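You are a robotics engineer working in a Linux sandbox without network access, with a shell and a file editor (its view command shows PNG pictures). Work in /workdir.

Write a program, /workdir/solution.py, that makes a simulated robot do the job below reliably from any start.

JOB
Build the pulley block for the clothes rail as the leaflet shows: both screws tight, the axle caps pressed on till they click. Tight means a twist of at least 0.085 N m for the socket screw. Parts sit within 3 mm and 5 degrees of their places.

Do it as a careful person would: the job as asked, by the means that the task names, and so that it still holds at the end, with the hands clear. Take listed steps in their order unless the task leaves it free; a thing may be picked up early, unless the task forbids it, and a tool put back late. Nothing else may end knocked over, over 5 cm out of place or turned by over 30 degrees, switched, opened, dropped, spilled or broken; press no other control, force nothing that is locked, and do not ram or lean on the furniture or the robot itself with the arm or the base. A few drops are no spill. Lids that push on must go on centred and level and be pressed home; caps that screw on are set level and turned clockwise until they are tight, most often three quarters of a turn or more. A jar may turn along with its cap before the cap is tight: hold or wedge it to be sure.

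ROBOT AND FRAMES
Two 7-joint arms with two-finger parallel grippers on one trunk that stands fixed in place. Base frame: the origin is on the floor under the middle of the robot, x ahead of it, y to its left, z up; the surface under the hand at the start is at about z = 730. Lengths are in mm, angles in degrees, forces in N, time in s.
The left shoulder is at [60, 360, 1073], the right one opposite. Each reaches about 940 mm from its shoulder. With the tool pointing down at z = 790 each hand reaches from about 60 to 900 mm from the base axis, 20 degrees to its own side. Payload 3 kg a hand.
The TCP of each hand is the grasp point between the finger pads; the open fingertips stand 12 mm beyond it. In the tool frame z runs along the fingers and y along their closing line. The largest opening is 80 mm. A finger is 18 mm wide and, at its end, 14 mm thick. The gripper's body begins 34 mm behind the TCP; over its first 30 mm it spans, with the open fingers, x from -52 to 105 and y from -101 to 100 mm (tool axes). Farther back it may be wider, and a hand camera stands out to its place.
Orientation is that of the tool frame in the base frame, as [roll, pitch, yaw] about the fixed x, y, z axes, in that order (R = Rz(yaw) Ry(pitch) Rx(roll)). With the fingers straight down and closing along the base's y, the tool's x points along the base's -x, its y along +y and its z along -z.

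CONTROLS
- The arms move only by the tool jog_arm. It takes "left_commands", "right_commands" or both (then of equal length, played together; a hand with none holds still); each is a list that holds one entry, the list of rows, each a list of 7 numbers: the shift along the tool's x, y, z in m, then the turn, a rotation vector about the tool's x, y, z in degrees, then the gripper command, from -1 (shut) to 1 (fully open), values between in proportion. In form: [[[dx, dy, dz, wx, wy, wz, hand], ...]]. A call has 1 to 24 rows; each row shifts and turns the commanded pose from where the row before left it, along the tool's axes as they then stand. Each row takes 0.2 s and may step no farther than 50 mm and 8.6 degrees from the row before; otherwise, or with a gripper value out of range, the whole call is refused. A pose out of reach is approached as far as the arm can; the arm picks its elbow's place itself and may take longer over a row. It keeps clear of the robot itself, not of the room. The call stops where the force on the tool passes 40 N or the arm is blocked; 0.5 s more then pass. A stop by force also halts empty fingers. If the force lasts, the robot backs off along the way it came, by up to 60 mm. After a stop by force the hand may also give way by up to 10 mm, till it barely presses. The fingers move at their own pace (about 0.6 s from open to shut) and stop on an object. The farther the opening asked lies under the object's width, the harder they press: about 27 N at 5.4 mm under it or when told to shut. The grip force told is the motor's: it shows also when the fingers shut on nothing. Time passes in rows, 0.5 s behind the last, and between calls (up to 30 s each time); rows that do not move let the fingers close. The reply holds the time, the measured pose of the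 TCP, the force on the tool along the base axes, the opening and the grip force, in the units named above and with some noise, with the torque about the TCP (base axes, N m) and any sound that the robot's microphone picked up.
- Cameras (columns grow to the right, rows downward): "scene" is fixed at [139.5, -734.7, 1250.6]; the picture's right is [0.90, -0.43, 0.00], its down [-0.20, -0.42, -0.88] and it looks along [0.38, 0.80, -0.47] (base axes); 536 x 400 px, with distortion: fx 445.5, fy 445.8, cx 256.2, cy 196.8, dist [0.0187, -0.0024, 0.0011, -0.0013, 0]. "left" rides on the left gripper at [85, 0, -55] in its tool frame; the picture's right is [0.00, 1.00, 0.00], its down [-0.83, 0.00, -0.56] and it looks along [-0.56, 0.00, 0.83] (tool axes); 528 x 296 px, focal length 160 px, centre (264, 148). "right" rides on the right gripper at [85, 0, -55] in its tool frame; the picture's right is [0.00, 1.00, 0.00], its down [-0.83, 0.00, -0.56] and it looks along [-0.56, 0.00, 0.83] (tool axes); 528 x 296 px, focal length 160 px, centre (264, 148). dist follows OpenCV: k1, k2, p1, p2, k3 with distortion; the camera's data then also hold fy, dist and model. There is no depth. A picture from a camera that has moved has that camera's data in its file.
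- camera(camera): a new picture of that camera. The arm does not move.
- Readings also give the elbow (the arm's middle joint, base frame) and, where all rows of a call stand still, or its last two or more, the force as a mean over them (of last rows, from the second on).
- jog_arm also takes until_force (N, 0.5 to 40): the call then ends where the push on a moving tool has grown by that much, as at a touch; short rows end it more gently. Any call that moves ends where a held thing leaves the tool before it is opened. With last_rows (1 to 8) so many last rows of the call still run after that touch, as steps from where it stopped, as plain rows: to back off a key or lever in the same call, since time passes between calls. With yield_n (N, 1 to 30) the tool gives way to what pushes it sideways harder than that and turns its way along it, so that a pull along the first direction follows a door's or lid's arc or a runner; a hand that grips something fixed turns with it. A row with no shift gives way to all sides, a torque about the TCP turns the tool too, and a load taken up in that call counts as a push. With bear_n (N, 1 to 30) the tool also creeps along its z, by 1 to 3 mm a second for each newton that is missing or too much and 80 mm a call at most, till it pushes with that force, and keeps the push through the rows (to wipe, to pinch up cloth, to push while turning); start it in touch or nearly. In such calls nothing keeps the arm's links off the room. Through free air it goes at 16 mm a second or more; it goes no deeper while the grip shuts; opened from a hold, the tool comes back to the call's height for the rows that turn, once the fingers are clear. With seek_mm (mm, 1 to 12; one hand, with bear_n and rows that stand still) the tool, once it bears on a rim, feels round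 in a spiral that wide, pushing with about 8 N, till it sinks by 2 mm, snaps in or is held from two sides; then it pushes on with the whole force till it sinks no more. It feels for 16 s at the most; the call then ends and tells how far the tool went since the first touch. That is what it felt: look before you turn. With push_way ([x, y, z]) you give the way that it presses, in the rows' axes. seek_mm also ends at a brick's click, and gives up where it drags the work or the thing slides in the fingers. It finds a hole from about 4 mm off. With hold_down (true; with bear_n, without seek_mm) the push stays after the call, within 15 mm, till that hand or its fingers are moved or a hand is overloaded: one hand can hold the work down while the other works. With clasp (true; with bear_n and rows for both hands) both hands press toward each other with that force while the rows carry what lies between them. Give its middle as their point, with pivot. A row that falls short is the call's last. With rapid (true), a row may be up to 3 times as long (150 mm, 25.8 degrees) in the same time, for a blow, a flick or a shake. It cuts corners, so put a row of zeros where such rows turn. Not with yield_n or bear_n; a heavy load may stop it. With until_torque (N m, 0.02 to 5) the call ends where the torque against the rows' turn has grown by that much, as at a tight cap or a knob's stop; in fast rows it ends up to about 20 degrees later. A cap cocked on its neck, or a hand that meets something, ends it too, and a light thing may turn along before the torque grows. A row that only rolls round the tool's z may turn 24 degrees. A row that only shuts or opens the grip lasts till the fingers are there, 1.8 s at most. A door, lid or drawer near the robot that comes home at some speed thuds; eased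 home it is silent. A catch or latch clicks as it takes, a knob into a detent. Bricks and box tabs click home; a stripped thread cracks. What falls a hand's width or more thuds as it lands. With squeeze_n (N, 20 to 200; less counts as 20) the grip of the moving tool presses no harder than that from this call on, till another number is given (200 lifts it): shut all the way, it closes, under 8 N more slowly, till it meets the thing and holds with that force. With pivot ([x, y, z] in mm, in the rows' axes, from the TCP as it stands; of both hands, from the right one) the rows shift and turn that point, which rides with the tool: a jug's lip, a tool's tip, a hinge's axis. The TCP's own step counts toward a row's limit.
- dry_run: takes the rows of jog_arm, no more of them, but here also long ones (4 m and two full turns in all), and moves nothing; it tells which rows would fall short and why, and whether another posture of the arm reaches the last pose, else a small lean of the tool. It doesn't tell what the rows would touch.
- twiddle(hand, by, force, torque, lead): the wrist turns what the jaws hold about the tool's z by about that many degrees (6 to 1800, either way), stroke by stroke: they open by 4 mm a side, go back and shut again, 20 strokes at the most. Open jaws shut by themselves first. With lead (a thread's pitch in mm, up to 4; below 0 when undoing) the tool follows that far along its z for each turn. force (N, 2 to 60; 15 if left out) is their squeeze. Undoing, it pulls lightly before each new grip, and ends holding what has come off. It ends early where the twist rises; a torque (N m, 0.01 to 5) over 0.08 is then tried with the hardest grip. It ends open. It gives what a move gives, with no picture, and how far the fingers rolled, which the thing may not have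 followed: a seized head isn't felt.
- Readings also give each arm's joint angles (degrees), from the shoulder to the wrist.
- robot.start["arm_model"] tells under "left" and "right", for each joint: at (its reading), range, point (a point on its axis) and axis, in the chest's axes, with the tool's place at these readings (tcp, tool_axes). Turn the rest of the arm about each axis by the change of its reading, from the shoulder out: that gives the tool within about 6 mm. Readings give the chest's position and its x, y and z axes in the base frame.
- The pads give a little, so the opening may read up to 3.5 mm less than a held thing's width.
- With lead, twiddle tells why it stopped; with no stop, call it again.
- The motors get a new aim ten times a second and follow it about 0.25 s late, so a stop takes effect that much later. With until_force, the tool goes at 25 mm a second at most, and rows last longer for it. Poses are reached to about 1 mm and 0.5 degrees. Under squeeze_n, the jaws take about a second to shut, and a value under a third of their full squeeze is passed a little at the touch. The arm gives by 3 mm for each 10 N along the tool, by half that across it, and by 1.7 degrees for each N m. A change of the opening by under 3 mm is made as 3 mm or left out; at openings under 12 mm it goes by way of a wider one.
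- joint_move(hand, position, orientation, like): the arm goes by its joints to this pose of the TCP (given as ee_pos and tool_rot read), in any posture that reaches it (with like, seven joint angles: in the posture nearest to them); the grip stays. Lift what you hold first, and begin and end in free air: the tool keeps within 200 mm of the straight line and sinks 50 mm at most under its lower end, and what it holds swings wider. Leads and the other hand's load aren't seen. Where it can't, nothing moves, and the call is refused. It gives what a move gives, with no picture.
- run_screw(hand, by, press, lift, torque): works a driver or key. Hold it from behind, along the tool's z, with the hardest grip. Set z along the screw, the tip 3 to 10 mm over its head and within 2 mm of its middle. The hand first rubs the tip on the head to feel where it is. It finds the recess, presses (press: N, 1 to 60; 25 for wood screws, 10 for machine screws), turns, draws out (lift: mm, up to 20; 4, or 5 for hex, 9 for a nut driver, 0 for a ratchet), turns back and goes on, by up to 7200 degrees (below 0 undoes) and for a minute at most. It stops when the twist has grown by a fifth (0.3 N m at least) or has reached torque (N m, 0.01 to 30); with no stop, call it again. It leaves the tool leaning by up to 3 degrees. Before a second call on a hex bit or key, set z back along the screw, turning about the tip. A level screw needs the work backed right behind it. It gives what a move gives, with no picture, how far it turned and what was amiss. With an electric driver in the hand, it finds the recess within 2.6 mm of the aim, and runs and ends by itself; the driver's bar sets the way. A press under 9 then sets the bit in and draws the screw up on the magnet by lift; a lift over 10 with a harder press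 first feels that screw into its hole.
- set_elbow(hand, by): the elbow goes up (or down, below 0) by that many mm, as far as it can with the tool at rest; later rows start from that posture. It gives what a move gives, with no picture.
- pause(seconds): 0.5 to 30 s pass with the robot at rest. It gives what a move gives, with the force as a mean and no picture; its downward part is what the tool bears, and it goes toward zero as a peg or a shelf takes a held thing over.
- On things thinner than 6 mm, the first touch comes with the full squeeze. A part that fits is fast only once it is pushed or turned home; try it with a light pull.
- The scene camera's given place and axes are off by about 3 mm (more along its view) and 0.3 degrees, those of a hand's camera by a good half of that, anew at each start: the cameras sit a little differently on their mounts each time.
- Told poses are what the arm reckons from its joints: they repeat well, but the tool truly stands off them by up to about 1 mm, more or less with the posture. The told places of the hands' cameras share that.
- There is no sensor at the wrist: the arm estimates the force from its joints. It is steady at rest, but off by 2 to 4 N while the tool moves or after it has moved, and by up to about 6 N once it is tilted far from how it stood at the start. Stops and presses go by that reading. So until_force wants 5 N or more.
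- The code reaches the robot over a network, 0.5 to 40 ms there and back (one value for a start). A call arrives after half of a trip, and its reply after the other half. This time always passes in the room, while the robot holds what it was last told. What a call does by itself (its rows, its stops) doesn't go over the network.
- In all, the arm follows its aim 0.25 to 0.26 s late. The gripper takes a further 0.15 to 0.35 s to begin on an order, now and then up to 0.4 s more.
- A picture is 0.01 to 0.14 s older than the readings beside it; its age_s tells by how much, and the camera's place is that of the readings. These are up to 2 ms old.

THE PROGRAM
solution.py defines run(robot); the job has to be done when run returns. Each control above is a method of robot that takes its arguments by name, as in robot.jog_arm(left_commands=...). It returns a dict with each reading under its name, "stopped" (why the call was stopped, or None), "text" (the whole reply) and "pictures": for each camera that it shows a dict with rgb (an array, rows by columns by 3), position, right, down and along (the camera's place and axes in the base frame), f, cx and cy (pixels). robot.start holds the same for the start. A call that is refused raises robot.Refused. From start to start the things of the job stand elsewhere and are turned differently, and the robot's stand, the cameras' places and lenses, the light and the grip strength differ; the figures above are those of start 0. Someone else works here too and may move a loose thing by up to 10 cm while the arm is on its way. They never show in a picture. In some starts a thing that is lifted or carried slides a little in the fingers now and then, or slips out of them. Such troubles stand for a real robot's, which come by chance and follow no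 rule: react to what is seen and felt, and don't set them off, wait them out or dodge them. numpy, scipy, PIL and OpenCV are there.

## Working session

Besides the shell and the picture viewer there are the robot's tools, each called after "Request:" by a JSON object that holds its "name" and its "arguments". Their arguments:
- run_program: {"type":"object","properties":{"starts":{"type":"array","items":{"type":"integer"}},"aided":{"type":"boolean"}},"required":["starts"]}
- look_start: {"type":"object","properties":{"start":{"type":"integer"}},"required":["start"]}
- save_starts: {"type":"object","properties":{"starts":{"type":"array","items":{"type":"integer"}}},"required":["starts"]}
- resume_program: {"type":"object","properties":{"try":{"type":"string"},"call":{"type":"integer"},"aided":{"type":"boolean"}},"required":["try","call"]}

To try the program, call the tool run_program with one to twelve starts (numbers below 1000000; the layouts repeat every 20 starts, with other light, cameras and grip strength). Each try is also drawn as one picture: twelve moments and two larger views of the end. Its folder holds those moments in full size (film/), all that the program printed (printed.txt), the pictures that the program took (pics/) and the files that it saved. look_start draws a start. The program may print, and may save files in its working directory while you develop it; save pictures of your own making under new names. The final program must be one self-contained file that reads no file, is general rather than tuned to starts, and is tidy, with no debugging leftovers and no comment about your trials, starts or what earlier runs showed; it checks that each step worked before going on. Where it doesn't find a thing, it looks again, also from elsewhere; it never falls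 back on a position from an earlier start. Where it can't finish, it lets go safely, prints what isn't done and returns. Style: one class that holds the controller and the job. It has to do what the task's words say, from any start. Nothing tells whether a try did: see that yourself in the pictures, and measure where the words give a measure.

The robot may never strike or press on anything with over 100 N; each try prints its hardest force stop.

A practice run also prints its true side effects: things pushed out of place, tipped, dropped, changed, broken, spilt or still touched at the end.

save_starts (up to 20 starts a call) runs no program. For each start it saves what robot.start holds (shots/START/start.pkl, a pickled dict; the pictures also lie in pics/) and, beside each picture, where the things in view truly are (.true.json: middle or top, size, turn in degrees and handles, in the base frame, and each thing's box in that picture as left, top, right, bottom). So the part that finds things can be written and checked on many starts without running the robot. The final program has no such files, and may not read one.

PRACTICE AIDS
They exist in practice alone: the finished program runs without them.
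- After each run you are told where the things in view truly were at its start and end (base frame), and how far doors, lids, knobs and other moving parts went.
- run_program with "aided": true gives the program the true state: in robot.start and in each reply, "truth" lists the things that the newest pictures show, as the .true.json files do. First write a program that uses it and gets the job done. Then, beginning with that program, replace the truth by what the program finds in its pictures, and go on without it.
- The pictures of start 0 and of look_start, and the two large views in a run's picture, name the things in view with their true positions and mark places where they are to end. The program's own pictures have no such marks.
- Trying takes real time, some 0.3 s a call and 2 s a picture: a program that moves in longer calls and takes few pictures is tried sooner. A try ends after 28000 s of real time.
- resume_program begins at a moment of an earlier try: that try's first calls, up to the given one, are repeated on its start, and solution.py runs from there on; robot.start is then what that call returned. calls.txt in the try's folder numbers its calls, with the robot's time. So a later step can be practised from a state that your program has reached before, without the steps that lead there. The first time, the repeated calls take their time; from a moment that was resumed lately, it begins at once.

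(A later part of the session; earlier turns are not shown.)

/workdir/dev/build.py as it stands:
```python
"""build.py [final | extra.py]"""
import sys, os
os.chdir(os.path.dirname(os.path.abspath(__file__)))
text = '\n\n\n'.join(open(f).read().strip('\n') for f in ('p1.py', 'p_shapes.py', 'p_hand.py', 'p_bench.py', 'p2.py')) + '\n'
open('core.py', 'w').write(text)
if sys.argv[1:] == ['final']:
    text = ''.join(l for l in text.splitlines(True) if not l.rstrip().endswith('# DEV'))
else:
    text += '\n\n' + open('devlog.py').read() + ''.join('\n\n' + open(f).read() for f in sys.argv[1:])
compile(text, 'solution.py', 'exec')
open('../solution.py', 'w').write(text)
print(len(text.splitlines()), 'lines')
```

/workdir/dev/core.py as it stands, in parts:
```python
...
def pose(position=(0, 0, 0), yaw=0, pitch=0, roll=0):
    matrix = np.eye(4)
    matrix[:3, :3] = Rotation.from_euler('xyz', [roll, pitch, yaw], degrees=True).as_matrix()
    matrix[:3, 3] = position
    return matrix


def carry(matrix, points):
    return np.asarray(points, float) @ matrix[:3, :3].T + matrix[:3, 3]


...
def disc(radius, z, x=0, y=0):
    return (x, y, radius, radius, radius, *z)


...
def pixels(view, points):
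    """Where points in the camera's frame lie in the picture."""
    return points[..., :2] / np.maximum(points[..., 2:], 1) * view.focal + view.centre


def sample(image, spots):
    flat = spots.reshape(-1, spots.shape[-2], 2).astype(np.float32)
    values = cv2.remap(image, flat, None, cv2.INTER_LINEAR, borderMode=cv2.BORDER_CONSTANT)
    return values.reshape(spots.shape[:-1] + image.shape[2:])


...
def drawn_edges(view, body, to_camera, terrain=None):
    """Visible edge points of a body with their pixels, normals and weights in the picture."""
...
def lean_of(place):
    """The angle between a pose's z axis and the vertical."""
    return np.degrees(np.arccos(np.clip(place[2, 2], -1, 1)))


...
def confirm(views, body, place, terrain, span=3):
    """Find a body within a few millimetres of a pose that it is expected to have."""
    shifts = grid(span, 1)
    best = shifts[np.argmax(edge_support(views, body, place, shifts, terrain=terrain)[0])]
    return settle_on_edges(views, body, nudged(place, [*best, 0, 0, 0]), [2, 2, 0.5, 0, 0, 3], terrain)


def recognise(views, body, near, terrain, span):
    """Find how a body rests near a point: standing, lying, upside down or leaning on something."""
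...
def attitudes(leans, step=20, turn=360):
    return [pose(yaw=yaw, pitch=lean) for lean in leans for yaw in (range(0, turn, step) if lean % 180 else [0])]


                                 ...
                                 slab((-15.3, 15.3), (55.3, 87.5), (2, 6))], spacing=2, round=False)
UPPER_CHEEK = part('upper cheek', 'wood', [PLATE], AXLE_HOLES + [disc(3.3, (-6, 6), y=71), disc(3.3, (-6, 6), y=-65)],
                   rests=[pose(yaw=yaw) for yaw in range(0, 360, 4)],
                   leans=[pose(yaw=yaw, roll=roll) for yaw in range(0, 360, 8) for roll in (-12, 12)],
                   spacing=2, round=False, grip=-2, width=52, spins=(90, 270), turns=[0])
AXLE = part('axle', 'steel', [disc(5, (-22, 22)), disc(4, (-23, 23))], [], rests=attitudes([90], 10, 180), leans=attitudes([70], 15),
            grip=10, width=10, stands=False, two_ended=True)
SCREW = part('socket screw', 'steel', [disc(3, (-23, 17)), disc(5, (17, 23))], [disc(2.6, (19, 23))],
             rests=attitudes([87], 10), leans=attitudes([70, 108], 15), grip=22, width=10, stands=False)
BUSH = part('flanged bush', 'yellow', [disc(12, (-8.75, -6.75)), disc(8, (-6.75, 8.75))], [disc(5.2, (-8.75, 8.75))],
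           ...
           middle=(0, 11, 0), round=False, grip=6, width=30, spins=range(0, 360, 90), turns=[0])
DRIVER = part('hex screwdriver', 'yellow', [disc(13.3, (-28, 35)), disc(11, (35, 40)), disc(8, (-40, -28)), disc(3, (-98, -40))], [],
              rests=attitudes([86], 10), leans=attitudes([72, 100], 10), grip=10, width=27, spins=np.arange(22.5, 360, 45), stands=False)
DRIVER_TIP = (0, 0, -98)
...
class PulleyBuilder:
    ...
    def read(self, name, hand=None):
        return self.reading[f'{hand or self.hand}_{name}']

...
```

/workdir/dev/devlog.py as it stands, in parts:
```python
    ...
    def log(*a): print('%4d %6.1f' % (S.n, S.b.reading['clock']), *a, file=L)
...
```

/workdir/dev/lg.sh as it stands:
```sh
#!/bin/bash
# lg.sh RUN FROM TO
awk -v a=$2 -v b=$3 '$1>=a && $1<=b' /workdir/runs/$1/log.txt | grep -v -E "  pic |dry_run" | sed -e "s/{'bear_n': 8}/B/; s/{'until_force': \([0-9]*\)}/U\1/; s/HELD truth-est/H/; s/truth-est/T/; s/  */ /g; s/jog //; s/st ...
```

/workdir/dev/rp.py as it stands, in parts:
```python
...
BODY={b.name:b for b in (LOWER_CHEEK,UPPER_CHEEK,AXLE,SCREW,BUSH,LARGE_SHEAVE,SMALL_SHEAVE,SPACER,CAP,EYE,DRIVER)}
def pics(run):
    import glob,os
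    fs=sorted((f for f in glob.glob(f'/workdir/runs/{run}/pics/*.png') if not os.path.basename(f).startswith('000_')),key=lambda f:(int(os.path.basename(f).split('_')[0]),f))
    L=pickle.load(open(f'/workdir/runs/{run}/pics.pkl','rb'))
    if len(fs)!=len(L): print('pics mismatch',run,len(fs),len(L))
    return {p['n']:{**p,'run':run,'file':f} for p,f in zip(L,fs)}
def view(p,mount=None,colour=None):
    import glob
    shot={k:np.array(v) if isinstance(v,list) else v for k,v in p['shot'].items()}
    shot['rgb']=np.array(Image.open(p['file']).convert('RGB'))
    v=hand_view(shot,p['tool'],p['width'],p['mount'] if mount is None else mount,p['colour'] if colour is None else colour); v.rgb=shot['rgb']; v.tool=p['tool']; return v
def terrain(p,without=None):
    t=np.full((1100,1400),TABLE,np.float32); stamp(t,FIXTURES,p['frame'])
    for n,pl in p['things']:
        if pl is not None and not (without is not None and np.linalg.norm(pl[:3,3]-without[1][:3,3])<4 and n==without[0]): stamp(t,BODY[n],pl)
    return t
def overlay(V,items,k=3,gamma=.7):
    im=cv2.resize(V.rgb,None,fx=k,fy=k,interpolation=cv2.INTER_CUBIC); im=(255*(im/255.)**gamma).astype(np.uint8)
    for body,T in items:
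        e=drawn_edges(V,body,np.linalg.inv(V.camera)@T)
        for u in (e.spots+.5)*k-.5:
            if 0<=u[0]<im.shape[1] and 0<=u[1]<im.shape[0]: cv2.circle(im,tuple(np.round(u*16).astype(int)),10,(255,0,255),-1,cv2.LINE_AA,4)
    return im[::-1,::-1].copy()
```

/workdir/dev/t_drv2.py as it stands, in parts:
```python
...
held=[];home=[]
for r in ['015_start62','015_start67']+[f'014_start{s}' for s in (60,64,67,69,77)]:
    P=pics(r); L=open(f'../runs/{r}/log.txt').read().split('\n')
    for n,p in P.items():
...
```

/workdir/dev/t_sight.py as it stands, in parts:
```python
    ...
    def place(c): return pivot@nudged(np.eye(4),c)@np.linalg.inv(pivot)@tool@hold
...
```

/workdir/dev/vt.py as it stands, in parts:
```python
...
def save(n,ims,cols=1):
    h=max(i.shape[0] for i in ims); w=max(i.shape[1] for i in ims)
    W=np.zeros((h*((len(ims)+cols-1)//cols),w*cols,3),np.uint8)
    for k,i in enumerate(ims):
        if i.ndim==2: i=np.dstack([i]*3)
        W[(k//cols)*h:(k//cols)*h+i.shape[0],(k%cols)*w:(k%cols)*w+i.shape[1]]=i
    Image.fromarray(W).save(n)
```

```bash
cd /workdir/dev; f(){ ./lg.sh $1 $2 $3 200 | grep -v -E "^ *[0-9]+ [0-9.]+ [lr] [0-9]+ "; }; f 014_start62 282 343 | cut -c1-150; echo; f 014_start72 235 246; echo;  f 014_start77 40 92 | cut -c1-150; echo; f 014_start69 285 332 | cut -c1-150 | head -20
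```

```text
 283 491.8 FIND right socket screw (0, 71, 772.5)
 288 498.6 recognise 2 socket screw [368. -151. 746.1] moved lean 87 share 0.30 merit -0.0 [(87, -0.6), (87, -0.8), (87, -1.0)] T [-1. 1. -0.1] tilt 8
 288 498.6 recognise 2 socket screw [511.1 -143.2 794.9] moved lean 73 share 0.26 merit -0.5 [(74, -0.6), (102, -0.6), (100, -0.8)] T [-66.1 -71.8 -25
 288 498.6 recognise 2 socket screw [456. 172.4 746. ] moved lean 87 share 0.08 merit -1.4 [(87, -1.4), (87, -1.5), (87, -1.6)] T [-89. -322.4 -0. ] t
 288 498.6 recognise 2 socket screw [575.8 80.4 746. ] moved lean 87 share 0.40 merit 0.7 [(87, 0.3), (87, 0.3), (87, 0.2)] T [-208.8 -230.4 -0. ] til
 288 498.6 recognise 2 socket screw [276.2 40.1 746.1] moved lean 87 share 0.06 merit -2.8 [(87, -2.9), (87, -2.9), (87, -3.0)] T [90.8 -190.1 -0.1] t
 288 498.6 recognise 2 socket screw [548.8 -112.1 756.1] moved lean 87 share 0.35 merit 0.2 [(87, 0.2), (71, -0.1), (87, -0.3)] T [-103.8 -102.9 12.9]
 288 498.6 recognise 2 socket screw [371.6 -76. 746.1] moved lean 87 share 0.05 merit -4.0 [(87, -4.0), (87, -4.1), (87, -4.1)] T [-4.6 -74. -0.1] til
 294 512.6 recognise 2 socket screw [585.9 88.7 746.1] moved lean 87 share 0.11 merit -3.6 [(87, -3.7), (87, -3.7), (87, -3.7)] T [-218.9 -238.7 -0.1]
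 309 532.5 recognise 2 socket screw [612. 218.2 746.1] moved lean 87 share 0.09 merit -2.2 [(87, -2.3), (87, -2.3), (87, -2.4)] T [-245. -368.2 -0.1] 
 309 532.5 recognise 2 socket screw [569.3 226.1 752. ] moved lean 108 share 0.17 merit -1.4 [(71, -1.4), (87, -1.5), (87, -1.6)] T [-202.3 -376.1 -6.
 309 532.5 recognise 2 socket screw [603.2 -318.6 754.3] moved lean 108 share 0.21 merit -0.7 [(106, -0.8), (71, -1.1), (70, -1.1)] T [-158.2 103.6 14
 309 532.5 recognise 2 socket screw [618.4 190.1 753.3] moved lean 70 share 0.15 merit -1.4 [(70, -1.5), (110, -1.5), (108, -1.6)] T [-251.4 -340.1 -7
 309 532.5 recognise 2 socket screw [676.3 19. 804.5] moved lean 108 share 0.43 merit 1.3 [(108, 1.3), (64, 0.9), (87, 0.7)] T [-231.3 -234. -35.5] ti
 309 532.5 recognise 2 socket screw [542.3 232.4 753.6] moved lean 112 share 0.26 merit -0.4 [(107, -0.5), (67, -0.7), (71, -1.1)] T [-175.3 -382.4 -7
 314 542.8 recognise 2 socket screw [687.2 27.2 803.1] moved lean 109 share 0.33 merit 0.4 [(109, 0.0), (67, -0.6), (87, -0.9)] T [-242.2 -242.2 -34.1
 333 578.1 recognise 2 socket screw [612.5 220.2 753.6] moved lean 110 share 0.12 merit -2.1 [(108, -2.1), (70, -2.1), (87, -2.3)] T [-245.5 -370.2 -7
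 333 578.1 recognise 2 socket screw [602.5 -318.9 753. ] moved lean 69 share 0.13 merit -1.8 [(107, -1.9), (70, -1.9), (87, -2.0)] T [-157.5 103.9 16.
 333 578.1 recognise 2 socket screw [680.4 19.5 806.8] moved lean 107 share 0.43 merit 1.3 [(110, 1.2), (103, 1.0), (87, 0.8)] T [-235.4 -234.5 -37.8]
 333 578.1 recognise 2 socket screw [620.4 195. 751.6] moved lean 70 share 0.12 merit -1.9 [(87, -1.9), (87, -1.9), (87, -2.0)] T [-253.4 -345. -5.6] 
 333 578.1 recognise 2 socket screw [576.8 230.6 748.5] moved lean 107 share 0.19 merit -1.3 [(87, -1.3), (107, -1.3), (87, -1.3)] T [-209.8 -380.6 -2
 333 578.1 recognise 2 socket screw [676.8 -171.4 797.2] moved lean 87 share 0.39 merit 1.0 [(74, 0.8), (72, 0.7), (111, 0.7)] T [-231.8 -43.6 -28.2] 
 337 588.0 recognise 2 socket screw [690.8 9.1 819.9] moved lean 87 share 0.31 merit 0.1 [(68, 0.0), (70, -0.0), (87, -0.0)] T [-245.8 -224.1 -50.9] t
 343 602.5 recognise 2 socket screw [685.2 -171. 832.1] moved lean 73 share 0.19 merit -1.6 [(73, -1.6), (77, -1.7), (87, -1.9)] T [-240.2 -44. -63.1]
 343 602.5 SNAG RuntimeError('the socket screw is not to be found')

 236 411.1 FIND right socket screw (0, 71, 772.5)
 241 416.5 confirm 2 socket screw [541.2 -212.7 768.9] moved [-4.5 1.7 -0.1] share 0.21 merit -1.4 T [7.8 -27.3 -10.9] tilt 49 yaw -61
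 241 416.5 recognise 2 socket screw [548.5 -210.3 755.8] moved lean 114 share 0.45 merit 1.9 [(107, 1.9), (87, 0.9), (87, 0.7)] T [0.5 -29.7 2.2] tilt 49 yaw -61
 241 416.5 TAKE right socket screw 
 241 416.5 ways 0 []
 241 416.5 SNAG RuntimeError('the hand finds no room at the socket screw')
 241 416.5 FIT right socket screw (0, 71, 772.5)
 241 416.5 FIND right socket screw (0, 71, 772.5)
 246 423.2 confirm 2 socket screw [541.7 -213.9 769. ] moved [-4. 0.5 -0. ] share 0.19 merit -1.8 T [7.3 -26.1 -11. ] tilt 49 yaw -61
 246 423.2 recognise 2 socket screw [541.4 -199.7 769.2] moved lean 107 share 0.44 merit 2.3 [(112, 2.0), (118, 1.8), (67, 1.3)] T [7.6 -40.3 -11.2] tilt 49 yaw -61
 246 423.2 TAKE right socket screw 
 246 423.2 ways 0 []
 246 423.2 SNAG RuntimeError('the hand finds no room at the socket screw')

 40 72.4 SNAG RuntimeError('the axle slipped from the fingers')
 40 72.4 FIT left axle (0, 25, 769)
 40 72.4 FIND left axle (0, 25, 769)
 44 76.8 confirm 2 axle [475.2 -23.8 768.9] moved [0.5 1.1 -0.1] share 0.13 merit -2.5 T [-80.2 138.8 0.1] tilt 0 yaw -90
 44 76.8 recognise 2 axle [469.8 -5.8 762.9] moved lean 65 share 0.30 merit -0.1 [(66, -0.7), (90, -0.9), (90, -0.9)] T [-74.8 120.8 6.1] tilt 0 yaw -
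 44 76.8 recognise 2 axle [440.1 80.8 746.9] moved lean 90 share 0.36 merit 0.8 [(90, 0.4), (90, -0.1), (90, -0.3)] T [-45.1 34.2 22.1] tilt 0 yaw -90
 44 76.8 recognise 2 axle [647.5 -301.8 769.2] moved lean 90 share 0.51 merit 1.0 [(90, 1.0), (90, 1.0), (90, 0.9)] T [-252.5 416.8 -0.2] tilt 0 yaw -
 44 76.8 recognise 2 axle [379.4 82.9 747. ] moved lean 90 share 0.18 merit -1.4 [(90, -1.4), (90, -1.7), (90, -1.7)] T [15.6 32.1 22. ] tilt 0 yaw -9
 44 76.8 recognise 2 axle [621.2 -196. 755.3] moved lean 75 share 0.39 merit 0.7 [(81, 0.6), (90, 0.0), (90, -0.2)] T [-226.2 311. 13.7] tilt 0 yaw -9
 44 76.8 recognise 2 axle [369.6 165.5 746.9] moved lean 90 share 0.03 merit -3.0 [(90, -3.2), (90, -3.3), (90, -3.3)] T [25.4 -50.5 22.1] tilt 0 yaw 
 44 76.8 recognise 2 axle [317.2 -66.3 759.4] moved lean 69 share 0.22 merit -0.8 [(71, -1.1), (90, -1.2), (90, -1.3)] T [77.8 181.3 9.6] tilt 0 yaw -
 50 91.6 recognise 2 axle [655.7 -309.8 743.8] moved lean 69 share 0.48 merit 1.9 [(90, 1.2), (67, 0.9), (90, 0.4)] T [-260.7 424.8 25.2] tilt 0 yaw -
 50 91.6 TAKE right axle 
 50 91.6 ways 0 []
 50 91.6 SNAG RuntimeError('the hand finds no room at the axle')
 50 91.6 FIT right axle (0, 25, 769)
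 50 91.6 FIND right axle (0, 25, 769)
 56 97.8 recognise 2 axle [657.3 -310.2 747.2] moved lean 67 share 0.42 merit 1.2 [(90, 0.9), (68, 0.8), (90, 0.0)] T [-262.3 425.2 21.8] tilt 0 yaw -
 56 97.8 recognise 2 axle [594.2 -320. 746.9] moved lean 90 share 0.05 merit -3.3 [(90, -3.3), (90, -3.4), (90, -3.4)] T [-199.2 435. 22.1] tilt 0 yaw
 56 97.8 recognise 2 axle [609.3 -143.2 770.9] moved lean 72 share 0.49 merit 2.1 [(62, 2.0), (67, 0.7), (70, 0.4)] T [-214.3 258.2 -1.9] tilt 0 yaw -
 56 97.8 recognise 2 axle [464. -89.1 758.9] moved lean 90 share 0.33 merit 0.4 [(90, 0.3), (90, 0.2), (90, -0.4)] T [-69. 204.1 10.1] tilt 0 yaw -90
 56 97.8 recognise 2 axle [464.4 -40.9 759. ] moved lean 90 share 0.30 merit -0.0 [(90, -0.1), (90, -0.2), (90, -1.1)] T [-69.4 155.9 10. ] tilt 0 yaw
 56 97.8 recognise 2 axle [609.1 -283.7 746.9] moved lean 90 share 0.09 merit -2.7 [(90, -2.7), (90, -2.7), (90, -2.7)] T [-214.1 398.7 22.1] tilt 0 y
 56 97.8 recognise 2 axle [558.7 -313.4 754.6] moved lean 72 share 0.25 merit -0.5 [(90, -0.7), (72, -0.7), (90, -0.8)] T [-163.7 428.4 14.4] tilt 0 y
 60 104.8 recognise 2 axle [601.5 -134.8 757.9] moved lean 71 share 0.17 merit -2.0 [(66, -2.0), (68, -2.2), (73, -2.7)] T [-206.5 249.8 11.1] tilt 0 
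 76 127.3 recognise 2 axle [584.9 244.5 756.1] moved lean 70 share 0.45 merit 1.4 [(90, 0.9), (90, 0.9), (90, 0.8)] T [-0.9 -26.5 -9.1] tilt 90 yaw -1
 76 127.3 recognise 2 axle [584.8 216.9 749.3] moved lean 90 share 0.58 merit 3.1 [(90, 2.9), (70, 2.9), (90, 2.6)] T [-0.8 1.1 -2.3] tilt 90 yaw -119
 76 127.3 recognise 2 axle [567. 234.8 747. ] moved lean 90 share 0.68 merit 3.7 [(90, 3.2), (71, 2.7), (90, 2.5)] T [17. -16.8 0. ] tilt 90 yaw -119
 76 127.3 recognise 2 axle [613.1 -307.3 753.5] moved lean 71 share 0.10 merit -2.4 [(71, -2.4), (72, -2.4), (90, -2.4)] T [-218.1 422.3 15.5] tilt 0 
 76 127.3 recognise 2 axle [617.2 202.9 742. ] moved lean 67 share 0.35 merit 0.4 [(90, 0.3), (90, 0.2), (90, 0.1)] T [-33.2 15.1 5. ] tilt 90 yaw -11
 76 127.3 recognise 2 axle [598.6 -151. 771.1] moved lean 66 share 0.32 merit 0.2 [(76, -0.7), (66, -0.9), (75, -0.9)] T [-203.6 266. -2.1] tilt 0 yaw
 80 134.9 recognise 2 axle [578.7 222.8 749.1] moved lean 74 share 0.60 merit 4.4 [(77, 4.4), (90, 4.3), (90, 3.5)] T [5.3 -4.8 -2.1] tilt 90 yaw -119
 80 134.9 TAKE left axle 
 80 134.9 ways 0 []
 80 134.9 SNAG RuntimeError('the hand finds no room at the axle')
 80 134.9 FIT left axle (0, 25, 769)
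 80 134.9 FIND left axle (0, 25, 769)
 84 140.5 recognise 2 axle [584.4 219.4 746.5] moved lean 90 share 0.77 merit 8.0 [(90, 8.0), (82, 7.0), (70, 5.3)] T [-0.4 -1.4 0.5] tilt 90 yaw -119
 84 140.5 TAKE left axle 
 84 140.5 ways 0 []
 84 140.5 TAKE left axle 
 87 143.2 confirm 1 axle [584.6 218.3 746.5] moved [0.3 -1.1 0. ] lean 90 share 0.71 merit 5.1 T [-0.6 -0.3 0.5] tilt 90 yaw -119
 87 143.2 confirm 3 axle [584.7 218.6 746.1] moved [0.4 -0.8 -0.4] lean 90 share 0.74 merit 9.3 T [-0.7 -0.6 0.9] tilt 90 yaw -119
 90 147.5 ways 6 ('cost 13', ([-29.3, -20. , -0. ]), ([-156.8, -20. , 0. ]), 'lean 90')
 90 147.5 SET_DOWN left 

 285 524.9 SNAG RuntimeError('the hex screwdriver slipped from the fingers')
 285 524.9 TIGHTEN right (0, 71, 772.5)
 285 524.9 FIND right hex screwdriver (65, -254, 844)
 289 529.2 confirm 2 hex screwdriver [640.2 -354. 814.7] moved [-0.1 -0.4 -0.3] share 0.42 merit 3.2 T [-0.2 -1. 0.3] tilt 0 yaw -109
 289 529.2 recognise 2 hex screwdriver [645.8 -315.7 762.5] moved lean 68 share 0.11 merit -4.1 [(72, -4.1), (97, -4.2), (86, -4.3)] T [-5.8 -39.3 52.
 289 529.2 recognise 2 hex screwdriver [729.7 -248.6 805.7] moved lean 69 share 0.08 merit -3.4 [(73, -3.4), (70, -3.7), (72, -3.8)] T [-89.7 -106.4 9
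 289 529.2 recognise 2 hex screwdriver [782.3 -388.8 932.7] moved lean 86 share 0.00 merit -0.0 [(86, -0.0), (72, -0.0), (72, -0.0)] T [-142.3 33.8 -1
 304 553.4 recognise 2 hex screwdriver [764.9 -417. 903.6] moved lean 72 share 0.00 merit -0.0 [(72, -0.0), (72, -0.0), (86, -0.7)] T [-124.9 62. -88.
 304 553.4 recognise 2 hex screwdriver [671.5 -324.3 755.6] moved lean 71 share 0.12 merit -3.7 [(73, -4.1), (97, -4.2), (77, -4.5)] T [-31.5 -30.7 59
 322 587.1 recognise 2 hex screwdriver [763.5 -409.6 902.1] moved lean 72 share 0.00 merit -0.0 [(72, -0.0), (72, -1.0), (69, -2.0)] T [-123.5 54.6 -8
 322 587.1 recognise 2 hex screwdriver [659.4 -274.7 764.6] moved lean 70 share 0.11 merit -4.0 [(100, -4.2), (73, -4.2), (70, -4.5)] T [-19.4 -80.3 5
 322 587.1 recognise 2 hex screwdriver [838.6 -656.6 743.1] moved lean 86 share 0.03 merit -4.4 [(86, -4.4), (86, -4.5), (86, -4.6)] T [-198.6 301.6 7
 322 587.1 recognise 2 hex screwdriver [766.9 -549.2 752.9] moved lean 69 share 0.02 merit -4.5 [(71, -4.6), (70, -4.8), (74, -4.8)] T [-126.9 194.2 6
 322 587.1 recognise 2 hex screwdriver [804.9 -318.3 911.9] moved lean 86 share 0.00 merit -0.0 [(86, -0.0), (86, -0.0), (86, -0.0)] T [-164.9 -36.7 -
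 322 587.1 SNAG RuntimeError('the hex screwdriver is not to be found')
 322 587.1 TIGHTEN right (0, 71, 772.5)
 322 587.1 FIND right hex screwdriver (65, -254, 844)
 326 599.1 confirm 2 hex screwdriver [640.6 -353.9 814.1] moved [0.3 -0.3 -0.9] share 0.47 merit 4.6 T [-0.6 -1.1 0.9] tilt 0 yaw -109
 326 599.1 recognise 2 hex screwdriver [654. -318.5 764.1] moved lean 71 share 0.14 merit -3.5 [(104, -3.5), (86, -3.6), (86, -3.7)] T [-14. -36.5 50.
 326 599.1 TAKE right hex screwdriver 
```

```bash
cd /workdir/dev; cat >> rp.py <<'EOF'
def crop(V,items,c,k,h,w):
    im=overlay(V,items,k); u=pixels(V,carry(np.linalg.inv(V.camera),[c]))[0]; x,y=(528-u[0])*k,(296-u[1])*k
    return cv2.warpAffine(im,np.float32([[1,0,w/2-x],[0,1,h/2-y]]),(w,h))
EOF
python3 - <<'EOF'
from rp import *
import vt
ims=[]
for r,ns,c,body in (('014_start62',(284,289),(368,-151,746),SCREW),('014_start72',(237,242),(549,-240,758),SCREW),('014_start77',(77,81),(584,218,747),AXLE)):
    P=pics(r); ks=[k for k in P if ns[0]<=k<ns[1]]; Vs=[view(P[k]) for k in ks]
    f=recognise(Vs,body,np.array(c,float),terrain(P[ks[0]]),10); print(r,ks,f.place[:3,3],f.share,f.merit,lean_of(f.place))
    for V in Vs[:2]: ims+= [crop(V,[],c,4,400,400),crop(V,[(body,f.place)],c,4,400,400)]
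vt.save('/tmp/a.png',ims,4)
EOF
```

```text
014_start62 [286, 288] [ 368.7 -146.   746.1] 0.48380205674046184 1.4040348809419263 87.0
014_start72 [239, 241] [ 548.5 -236.5  756.8] 0.3870164390197161 1.3899905919202749 63.482321283745186
014_start77 [78, 80] [584.1 219.2 746.7] 0.7735690372204208 7.626816299053754 90.0
```

View /tmp/a.png

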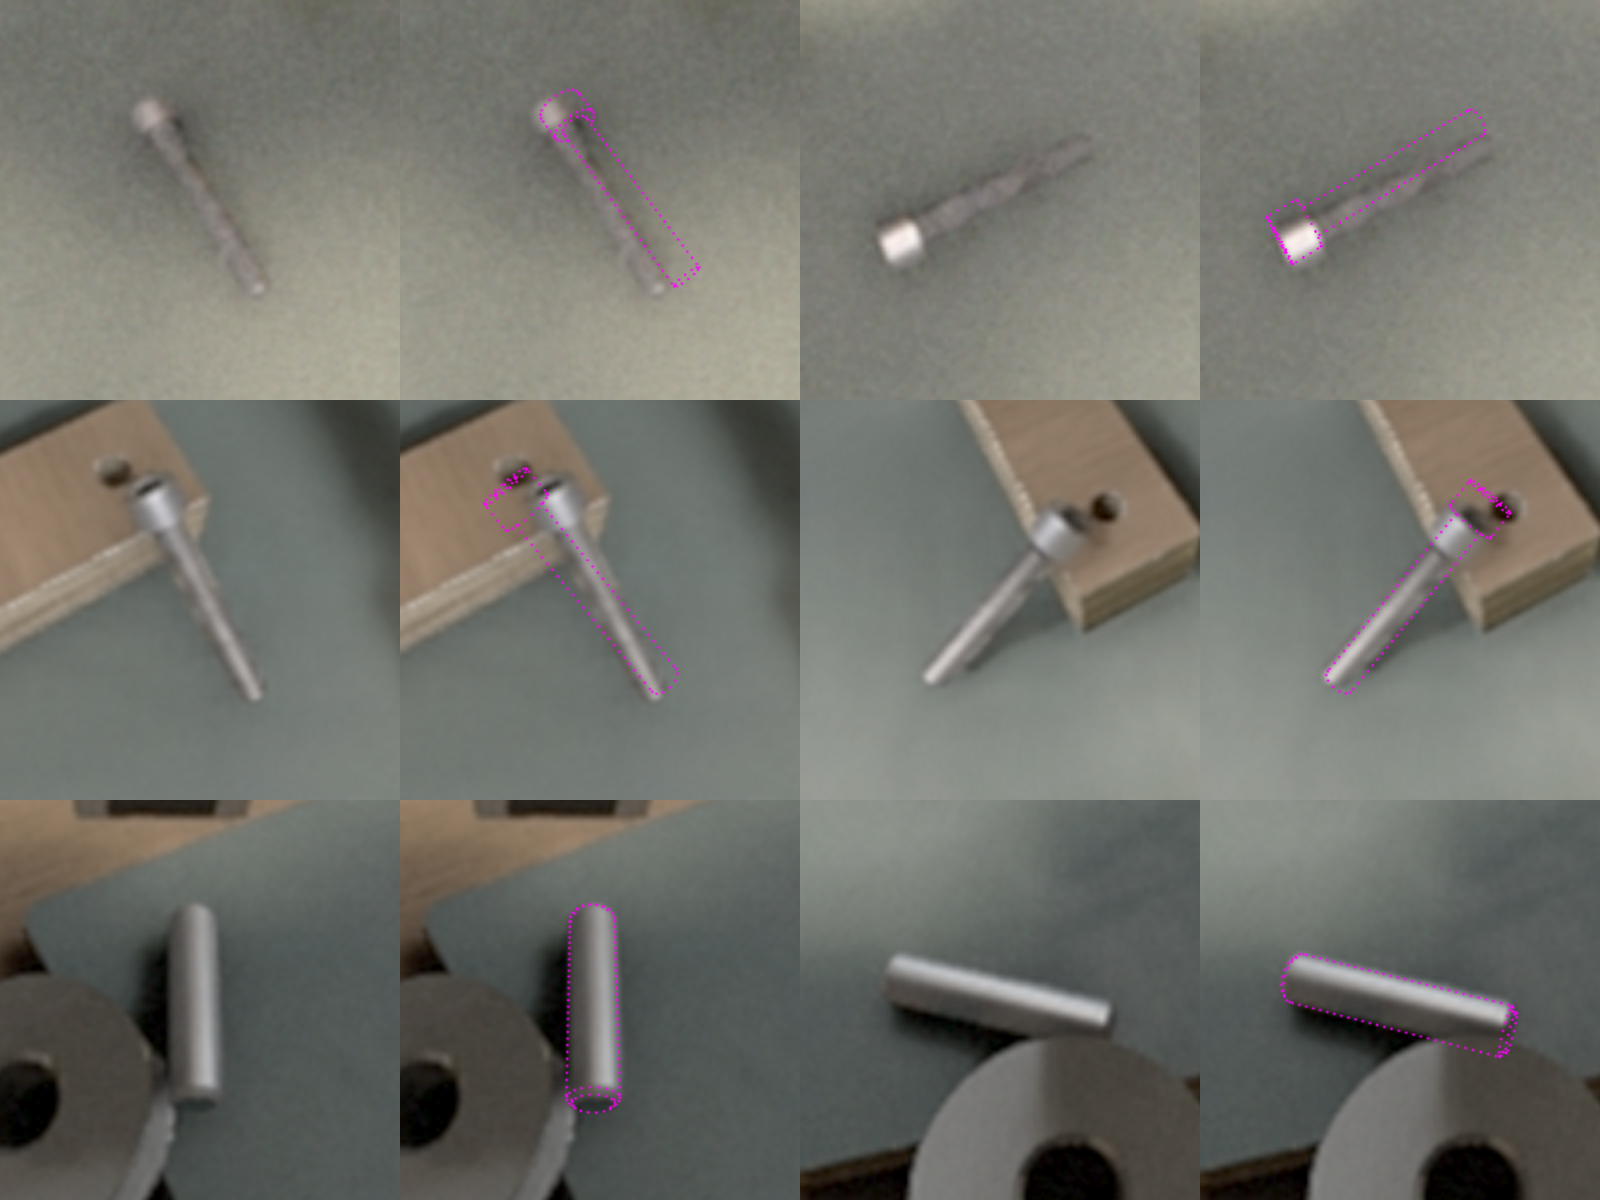

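```bash
cd /workdir/dev
grep -h -A8 " PRESS " ../runs/014_start64/log.txt | grep -E "until_force': 2" | cut -c1-220
python3 - <<'EOF'
s=open('p_shapes.py').read()
s=s.replace("[disc(13.3, (-28, 35)), disc(11, (35, 40)), disc(8, (-40, -28)), disc(3, (-98, -40))]","[disc(12.9, (-26.5, 37.5)), disc(2.2, (-98, -26.5))]")
s=s.replace("leans=attitudes([72, 100], 10)","leans=attitudes([60, 72, 100, 112], 10)")
s=s.replace("rests=attitudes([90], 10, 180), leans=attitudes([70], 15)","rests=attitudes([90], 10, 180), leans=attitudes([40, 55, 72], 15)")
s=s.replace("leans=attitudes([70, 108], 15)","leans=attitudes([40, 55, 70, 105, 120, 135], 15)")
s=s.replace("rests=[pose(yaw=yaw) for yaw in range(0, 360, 4)]","rests=[pose(yaw=yaw) for yaw in range(-88, 89, 4)]")
s=s.replace("leans=[pose(yaw=yaw, roll=roll) for yaw in range(0, 360, 8) for roll in (-12, 12)]","leans=[pose((0, 0, 0), yaw, *tilt) for yaw in range(-48, 49, 6) for size in (-30, -12, 12, 30) for tilt in ((size, 0), (0, size))]")
open('p_shapes.py','w').write(s)
EOF
python3 build.py
cat > t_sup.py <<'EOF'
import core
from rp import *
import re,sys,os
def cases():
    C=[]
    for r in [f'014_start{s}' for s in (60,62,64,67,69,72,77)]:
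        P=pics(r); ks=list(P); L=open(f'../runs/{r}/log.txt').read().split('\n'); done=set()
        for i,l in enumerate(L):
            m=re.match(r' *(\d+) +\S+ +(recognise|confirm) 2 (\D+) \[',l)
            if not m or (m[1] in done) or 'pic' not in L[i-1]: continue
            done.add(m[1]); n=int(m[1]); k=[x for x in ks if x<=n][-2:]; p=P[k[1]]
            if p['tool'][2,3]>940: continue
            body=BODY[m[3]]; near=carry(p['tool'],(35,0,0)); near[2]=750
            T=[t for t in p['truth'] if t['name']==body.name and np.linalg.norm((t['centre']-near)[:2])<40]
            C.append((r,k,body.name,T[0] if T else None,near))
    return C
def support(thr,tang):
    def edge_support(views, body, place, shifts=np.zeros((1, 3)), reach=1.0, terrain=None):
        shown, length = np.zeros(len(shifts)), np.zeros(len(shifts))
        for view in views:
            to_view = np.linalg.inv(view.camera)
            edges = drawn_edges(view, body, to_view @ place, terrain)
            spots = pixels(view, carry(to_view, carry(place, edges.points) + shifts[:, None]))
            def contrast(step):
                first, second = sample(view.image, spots+step), sample(view.image, spots-step)
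                return (((first - second) / (first + second + 20)) ** 2).sum(-1)
            step=reach*edges.normals
            across=contrast(step); along=contrast(step[:,::-1]*[1,-1])*tang
            support = np.maximum(across-along,0) / (across+along + thr ** 2 * reach)
            if view.colours:
                support *= 0.5 + 0.5 * np.maximum(*(sample(view.colours[body.colour], spots+s*step) for s in (1,-1)))
            weights = edges.weights * (sample(view.clear, spots) > 0.99)
            shown += (support * weights).sum(1); length += weights.sum(1)
        return shown / (length + 10), length
    return edge_support
C=cases(); print(len(C))
thr,tang=float(sys.argv[1]),float(sys.argv[2]); core.edge_support=support(thr,tang)
out={}; cache={}; rng=np.random.default_rng(0)
for r,k,name,T,near in C:
    if r not in cache: cache={r:pics(r)}
    P=cache[r]; Vs=[view(P[x]) for x in k]; p=P[k[1]]; body=BODY[name]
    p=dict(p,things=[(n,pl) for n,pl in p['things'] if pl is not None and not (n==name and np.linalg.norm((pl[:3,3]-near)[:2])<50)]); ter=terrain(p)
    o=out.setdefault(name,[[],[]])
    if T:
        c=np.array(T['centre'])
        if name in('axle','socket screw','hex screwdriver','upper cheek') and T['tilt']<3 and c[2]>755:
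            f=core.confirm(Vs,body,p['frame']@pose(np.linalg.inv(p['frame'])[:3]@[*(c+{'hex screwdriver':(0,0,29),'upper cheek':(0,-2,0)}.get(name,0)),1]),ter); e=0
        else:
            f=core.recognise(Vs,body,c+[3,-3,0],ter,10); e=np.linalg.norm(carry(f.place,(0,16.25,0) if 'eye' in name else (0,0,0))-c)
        o[0].append('%d%s'%(100*f.share,'(e%d)'%e if e>2.9 else ''))
    if len(o[1])<9:
        a=rng.random()*6.3; q=near+(body.radius+35)*np.array([np.cos(a),np.sin(a),0])*bool(T); f=core.recognise(Vs,body,q,ter,10); o[1].append('%d/%.0f'%(100*f.share,f.merit))
for k,(a,b) in out.items(): print(k,' '.join(sorted(a)),'| neg',' '.join(sorted(b)))
EOF
(OMP_NUM_THREADS=1 python3 t_sup.py 0.12 0 > /tmp/o1 &  OMP_NUM_THREADS=1 python3 t_sup.py 0.06 2 > /tmp/o2; wait); cat /tmp/o1 /tmp/o2
```

```text
 317  589.8   jog r 23 {'until_force': 20} [576.  -76.9 809.4] [59.9  0.2  0. ] F [0.2, -0.1, 3.6] Mz 0.01 w 0.0  heard: snap | stopped in row 18 (right hand): the force on the tool changed by as much as was asked; the c
 337  618.0   jog r 23 {'until_force': 20} [ 575.3 -127.   810.6] [60.  -0.1  0. ] F [-1.1, -0.7, 2.0] Mz 0.0 w 0.0  stopped in row 16 (right hand): the force on the tool changed by as much as was asked; the commanded po
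1184 lines
127
axle 42 42 42 44 48 49 49 51 52 52 53 53 53 58 59 73 77 77 | neg 11/-3 14/-3 14/-3 16/-2 21/-1 27/-0 3/-5 4/-4 6/-4
flanged bush 73 73 74 76 77 79 79 80 80 81 82 82 83 83 | neg 1/-5 13/-3 14/-3 19/-2 19/-2 4/-5 5/-5 7/-4 9/-4
large sheave 62 62 64 72 73 73 74 74 | neg 11/-5 14/-4 17/-3 18/-3 6/-7 6/-7 7/-6 8/-5
small sheave 73 78 78 79 81 82 83 | neg 10/-4 10/-5 11/-4 11/-4 14/-4 2/-6 8/-4
hanging eye 64 65 67 67 68 69 70 71 71 73 74 76 | neg 18/-2 25/-1 3/-5 4/-5 5/-5 6/-4 6/-5 8/-4 9/-5
spacer 53(e3) 66 67 70 71 72 73 73 74 76 | neg 0/-0 1/-4 11/-3 12/-3 17/-2 2/-5 5/-4 7/-4 7/-4
upper cheek 52 53 53 54 57 58 61 68 | neg 0/-0 0/-0 14/-3 14/-3 14/-4 16/-3 16/-3 9/-6
socket screw 30 43(e2) 45(e5) 46(e24) 53 55 56 56 57 57 57 57 58 59 59 60 61 62 62 64 | neg 0/-4 0/-5 10/-4 20/-1 24/-1 28/-0 4/-4 6/-4 8/-4
hex screwdriver 43(e15) 48 49 53 53 54 56 57 63 | neg 0/-0 0/-0 0/-0 0/-0 10/-4 11/-3 14/-2 2/-3 8/-4
axle cap 56 65 67 68 70 71 71 71 71 72 | neg 0/-5 0/-5 0/-5 13/-3 19/-2 31/0 32/0 4/-4 6/-4
127
axle 33 37 37 40 44 45 45 46 46 46 47 47 49 50 56 66 66 68 | neg 17/-2 17/-2 19/-2 20/-1 5/-4 6/-4 7/-4 8/-4 9/-2
flanged bush 57 62 63 63 64 65 65 66 67 67 70 71 75 75 | neg 1/-5 10/-4 13/-2 13/-3 14/-3 3/-4 4/-5 8/-4 9/-3
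large sheave 59 62 65 70 71 71 72 74 | neg 13/-5 14/-4 16/-4 5/-7 6/-5 6/-7 7/-6 8/-5
small sheave 73 74 75 77 78 78 79 | neg 10/-5 11/-5 4/-7 5/-4 6/-5 7/-5 7/-5
hanging eye 67 68 68 69 69 71 71 72 72 73 73 75 | neg 11/-5 12/-3 16/-3 3/-5 3/-5 3/-5 3/-5 3/-5 7/-5
spacer 53(e3) 67 71 75 76 76 76 78 79 79 | neg 0/-0 1/-4 11/-3 12/-3 13/-3 3/-5 4/-4 5/-4 8/-4
upper cheek 54 55 56 58 60 61 62 68 | neg 0/-0 0/-0 10/-4 11/-5 11/-6 12/-3 14/-4 7/-4
socket screw 23 37(e3) 37(e5) 40(e15) 41 44 47 47 47 47 48 48 48 48 49 50 51 51 52 53 | neg 0/-5 1/-4 12/-3 13/-2 13/-3 20/-1 22/-1 7/-4 8/-3
hex screwdriver 44(e15) 49 50 51 56 56 58 59 59 | neg 0/-0 0/-0 0/-0 0/-0 4/-3 4/-4 6/-3 9/-4 9/-4
axle cap 40(e3) 60 64 67 69 69 70 71 72 76 | neg 0/-5 0/-5 0/-5 11/-3 16/-2 21/-1 29/-0 3/-4 6/-4
```

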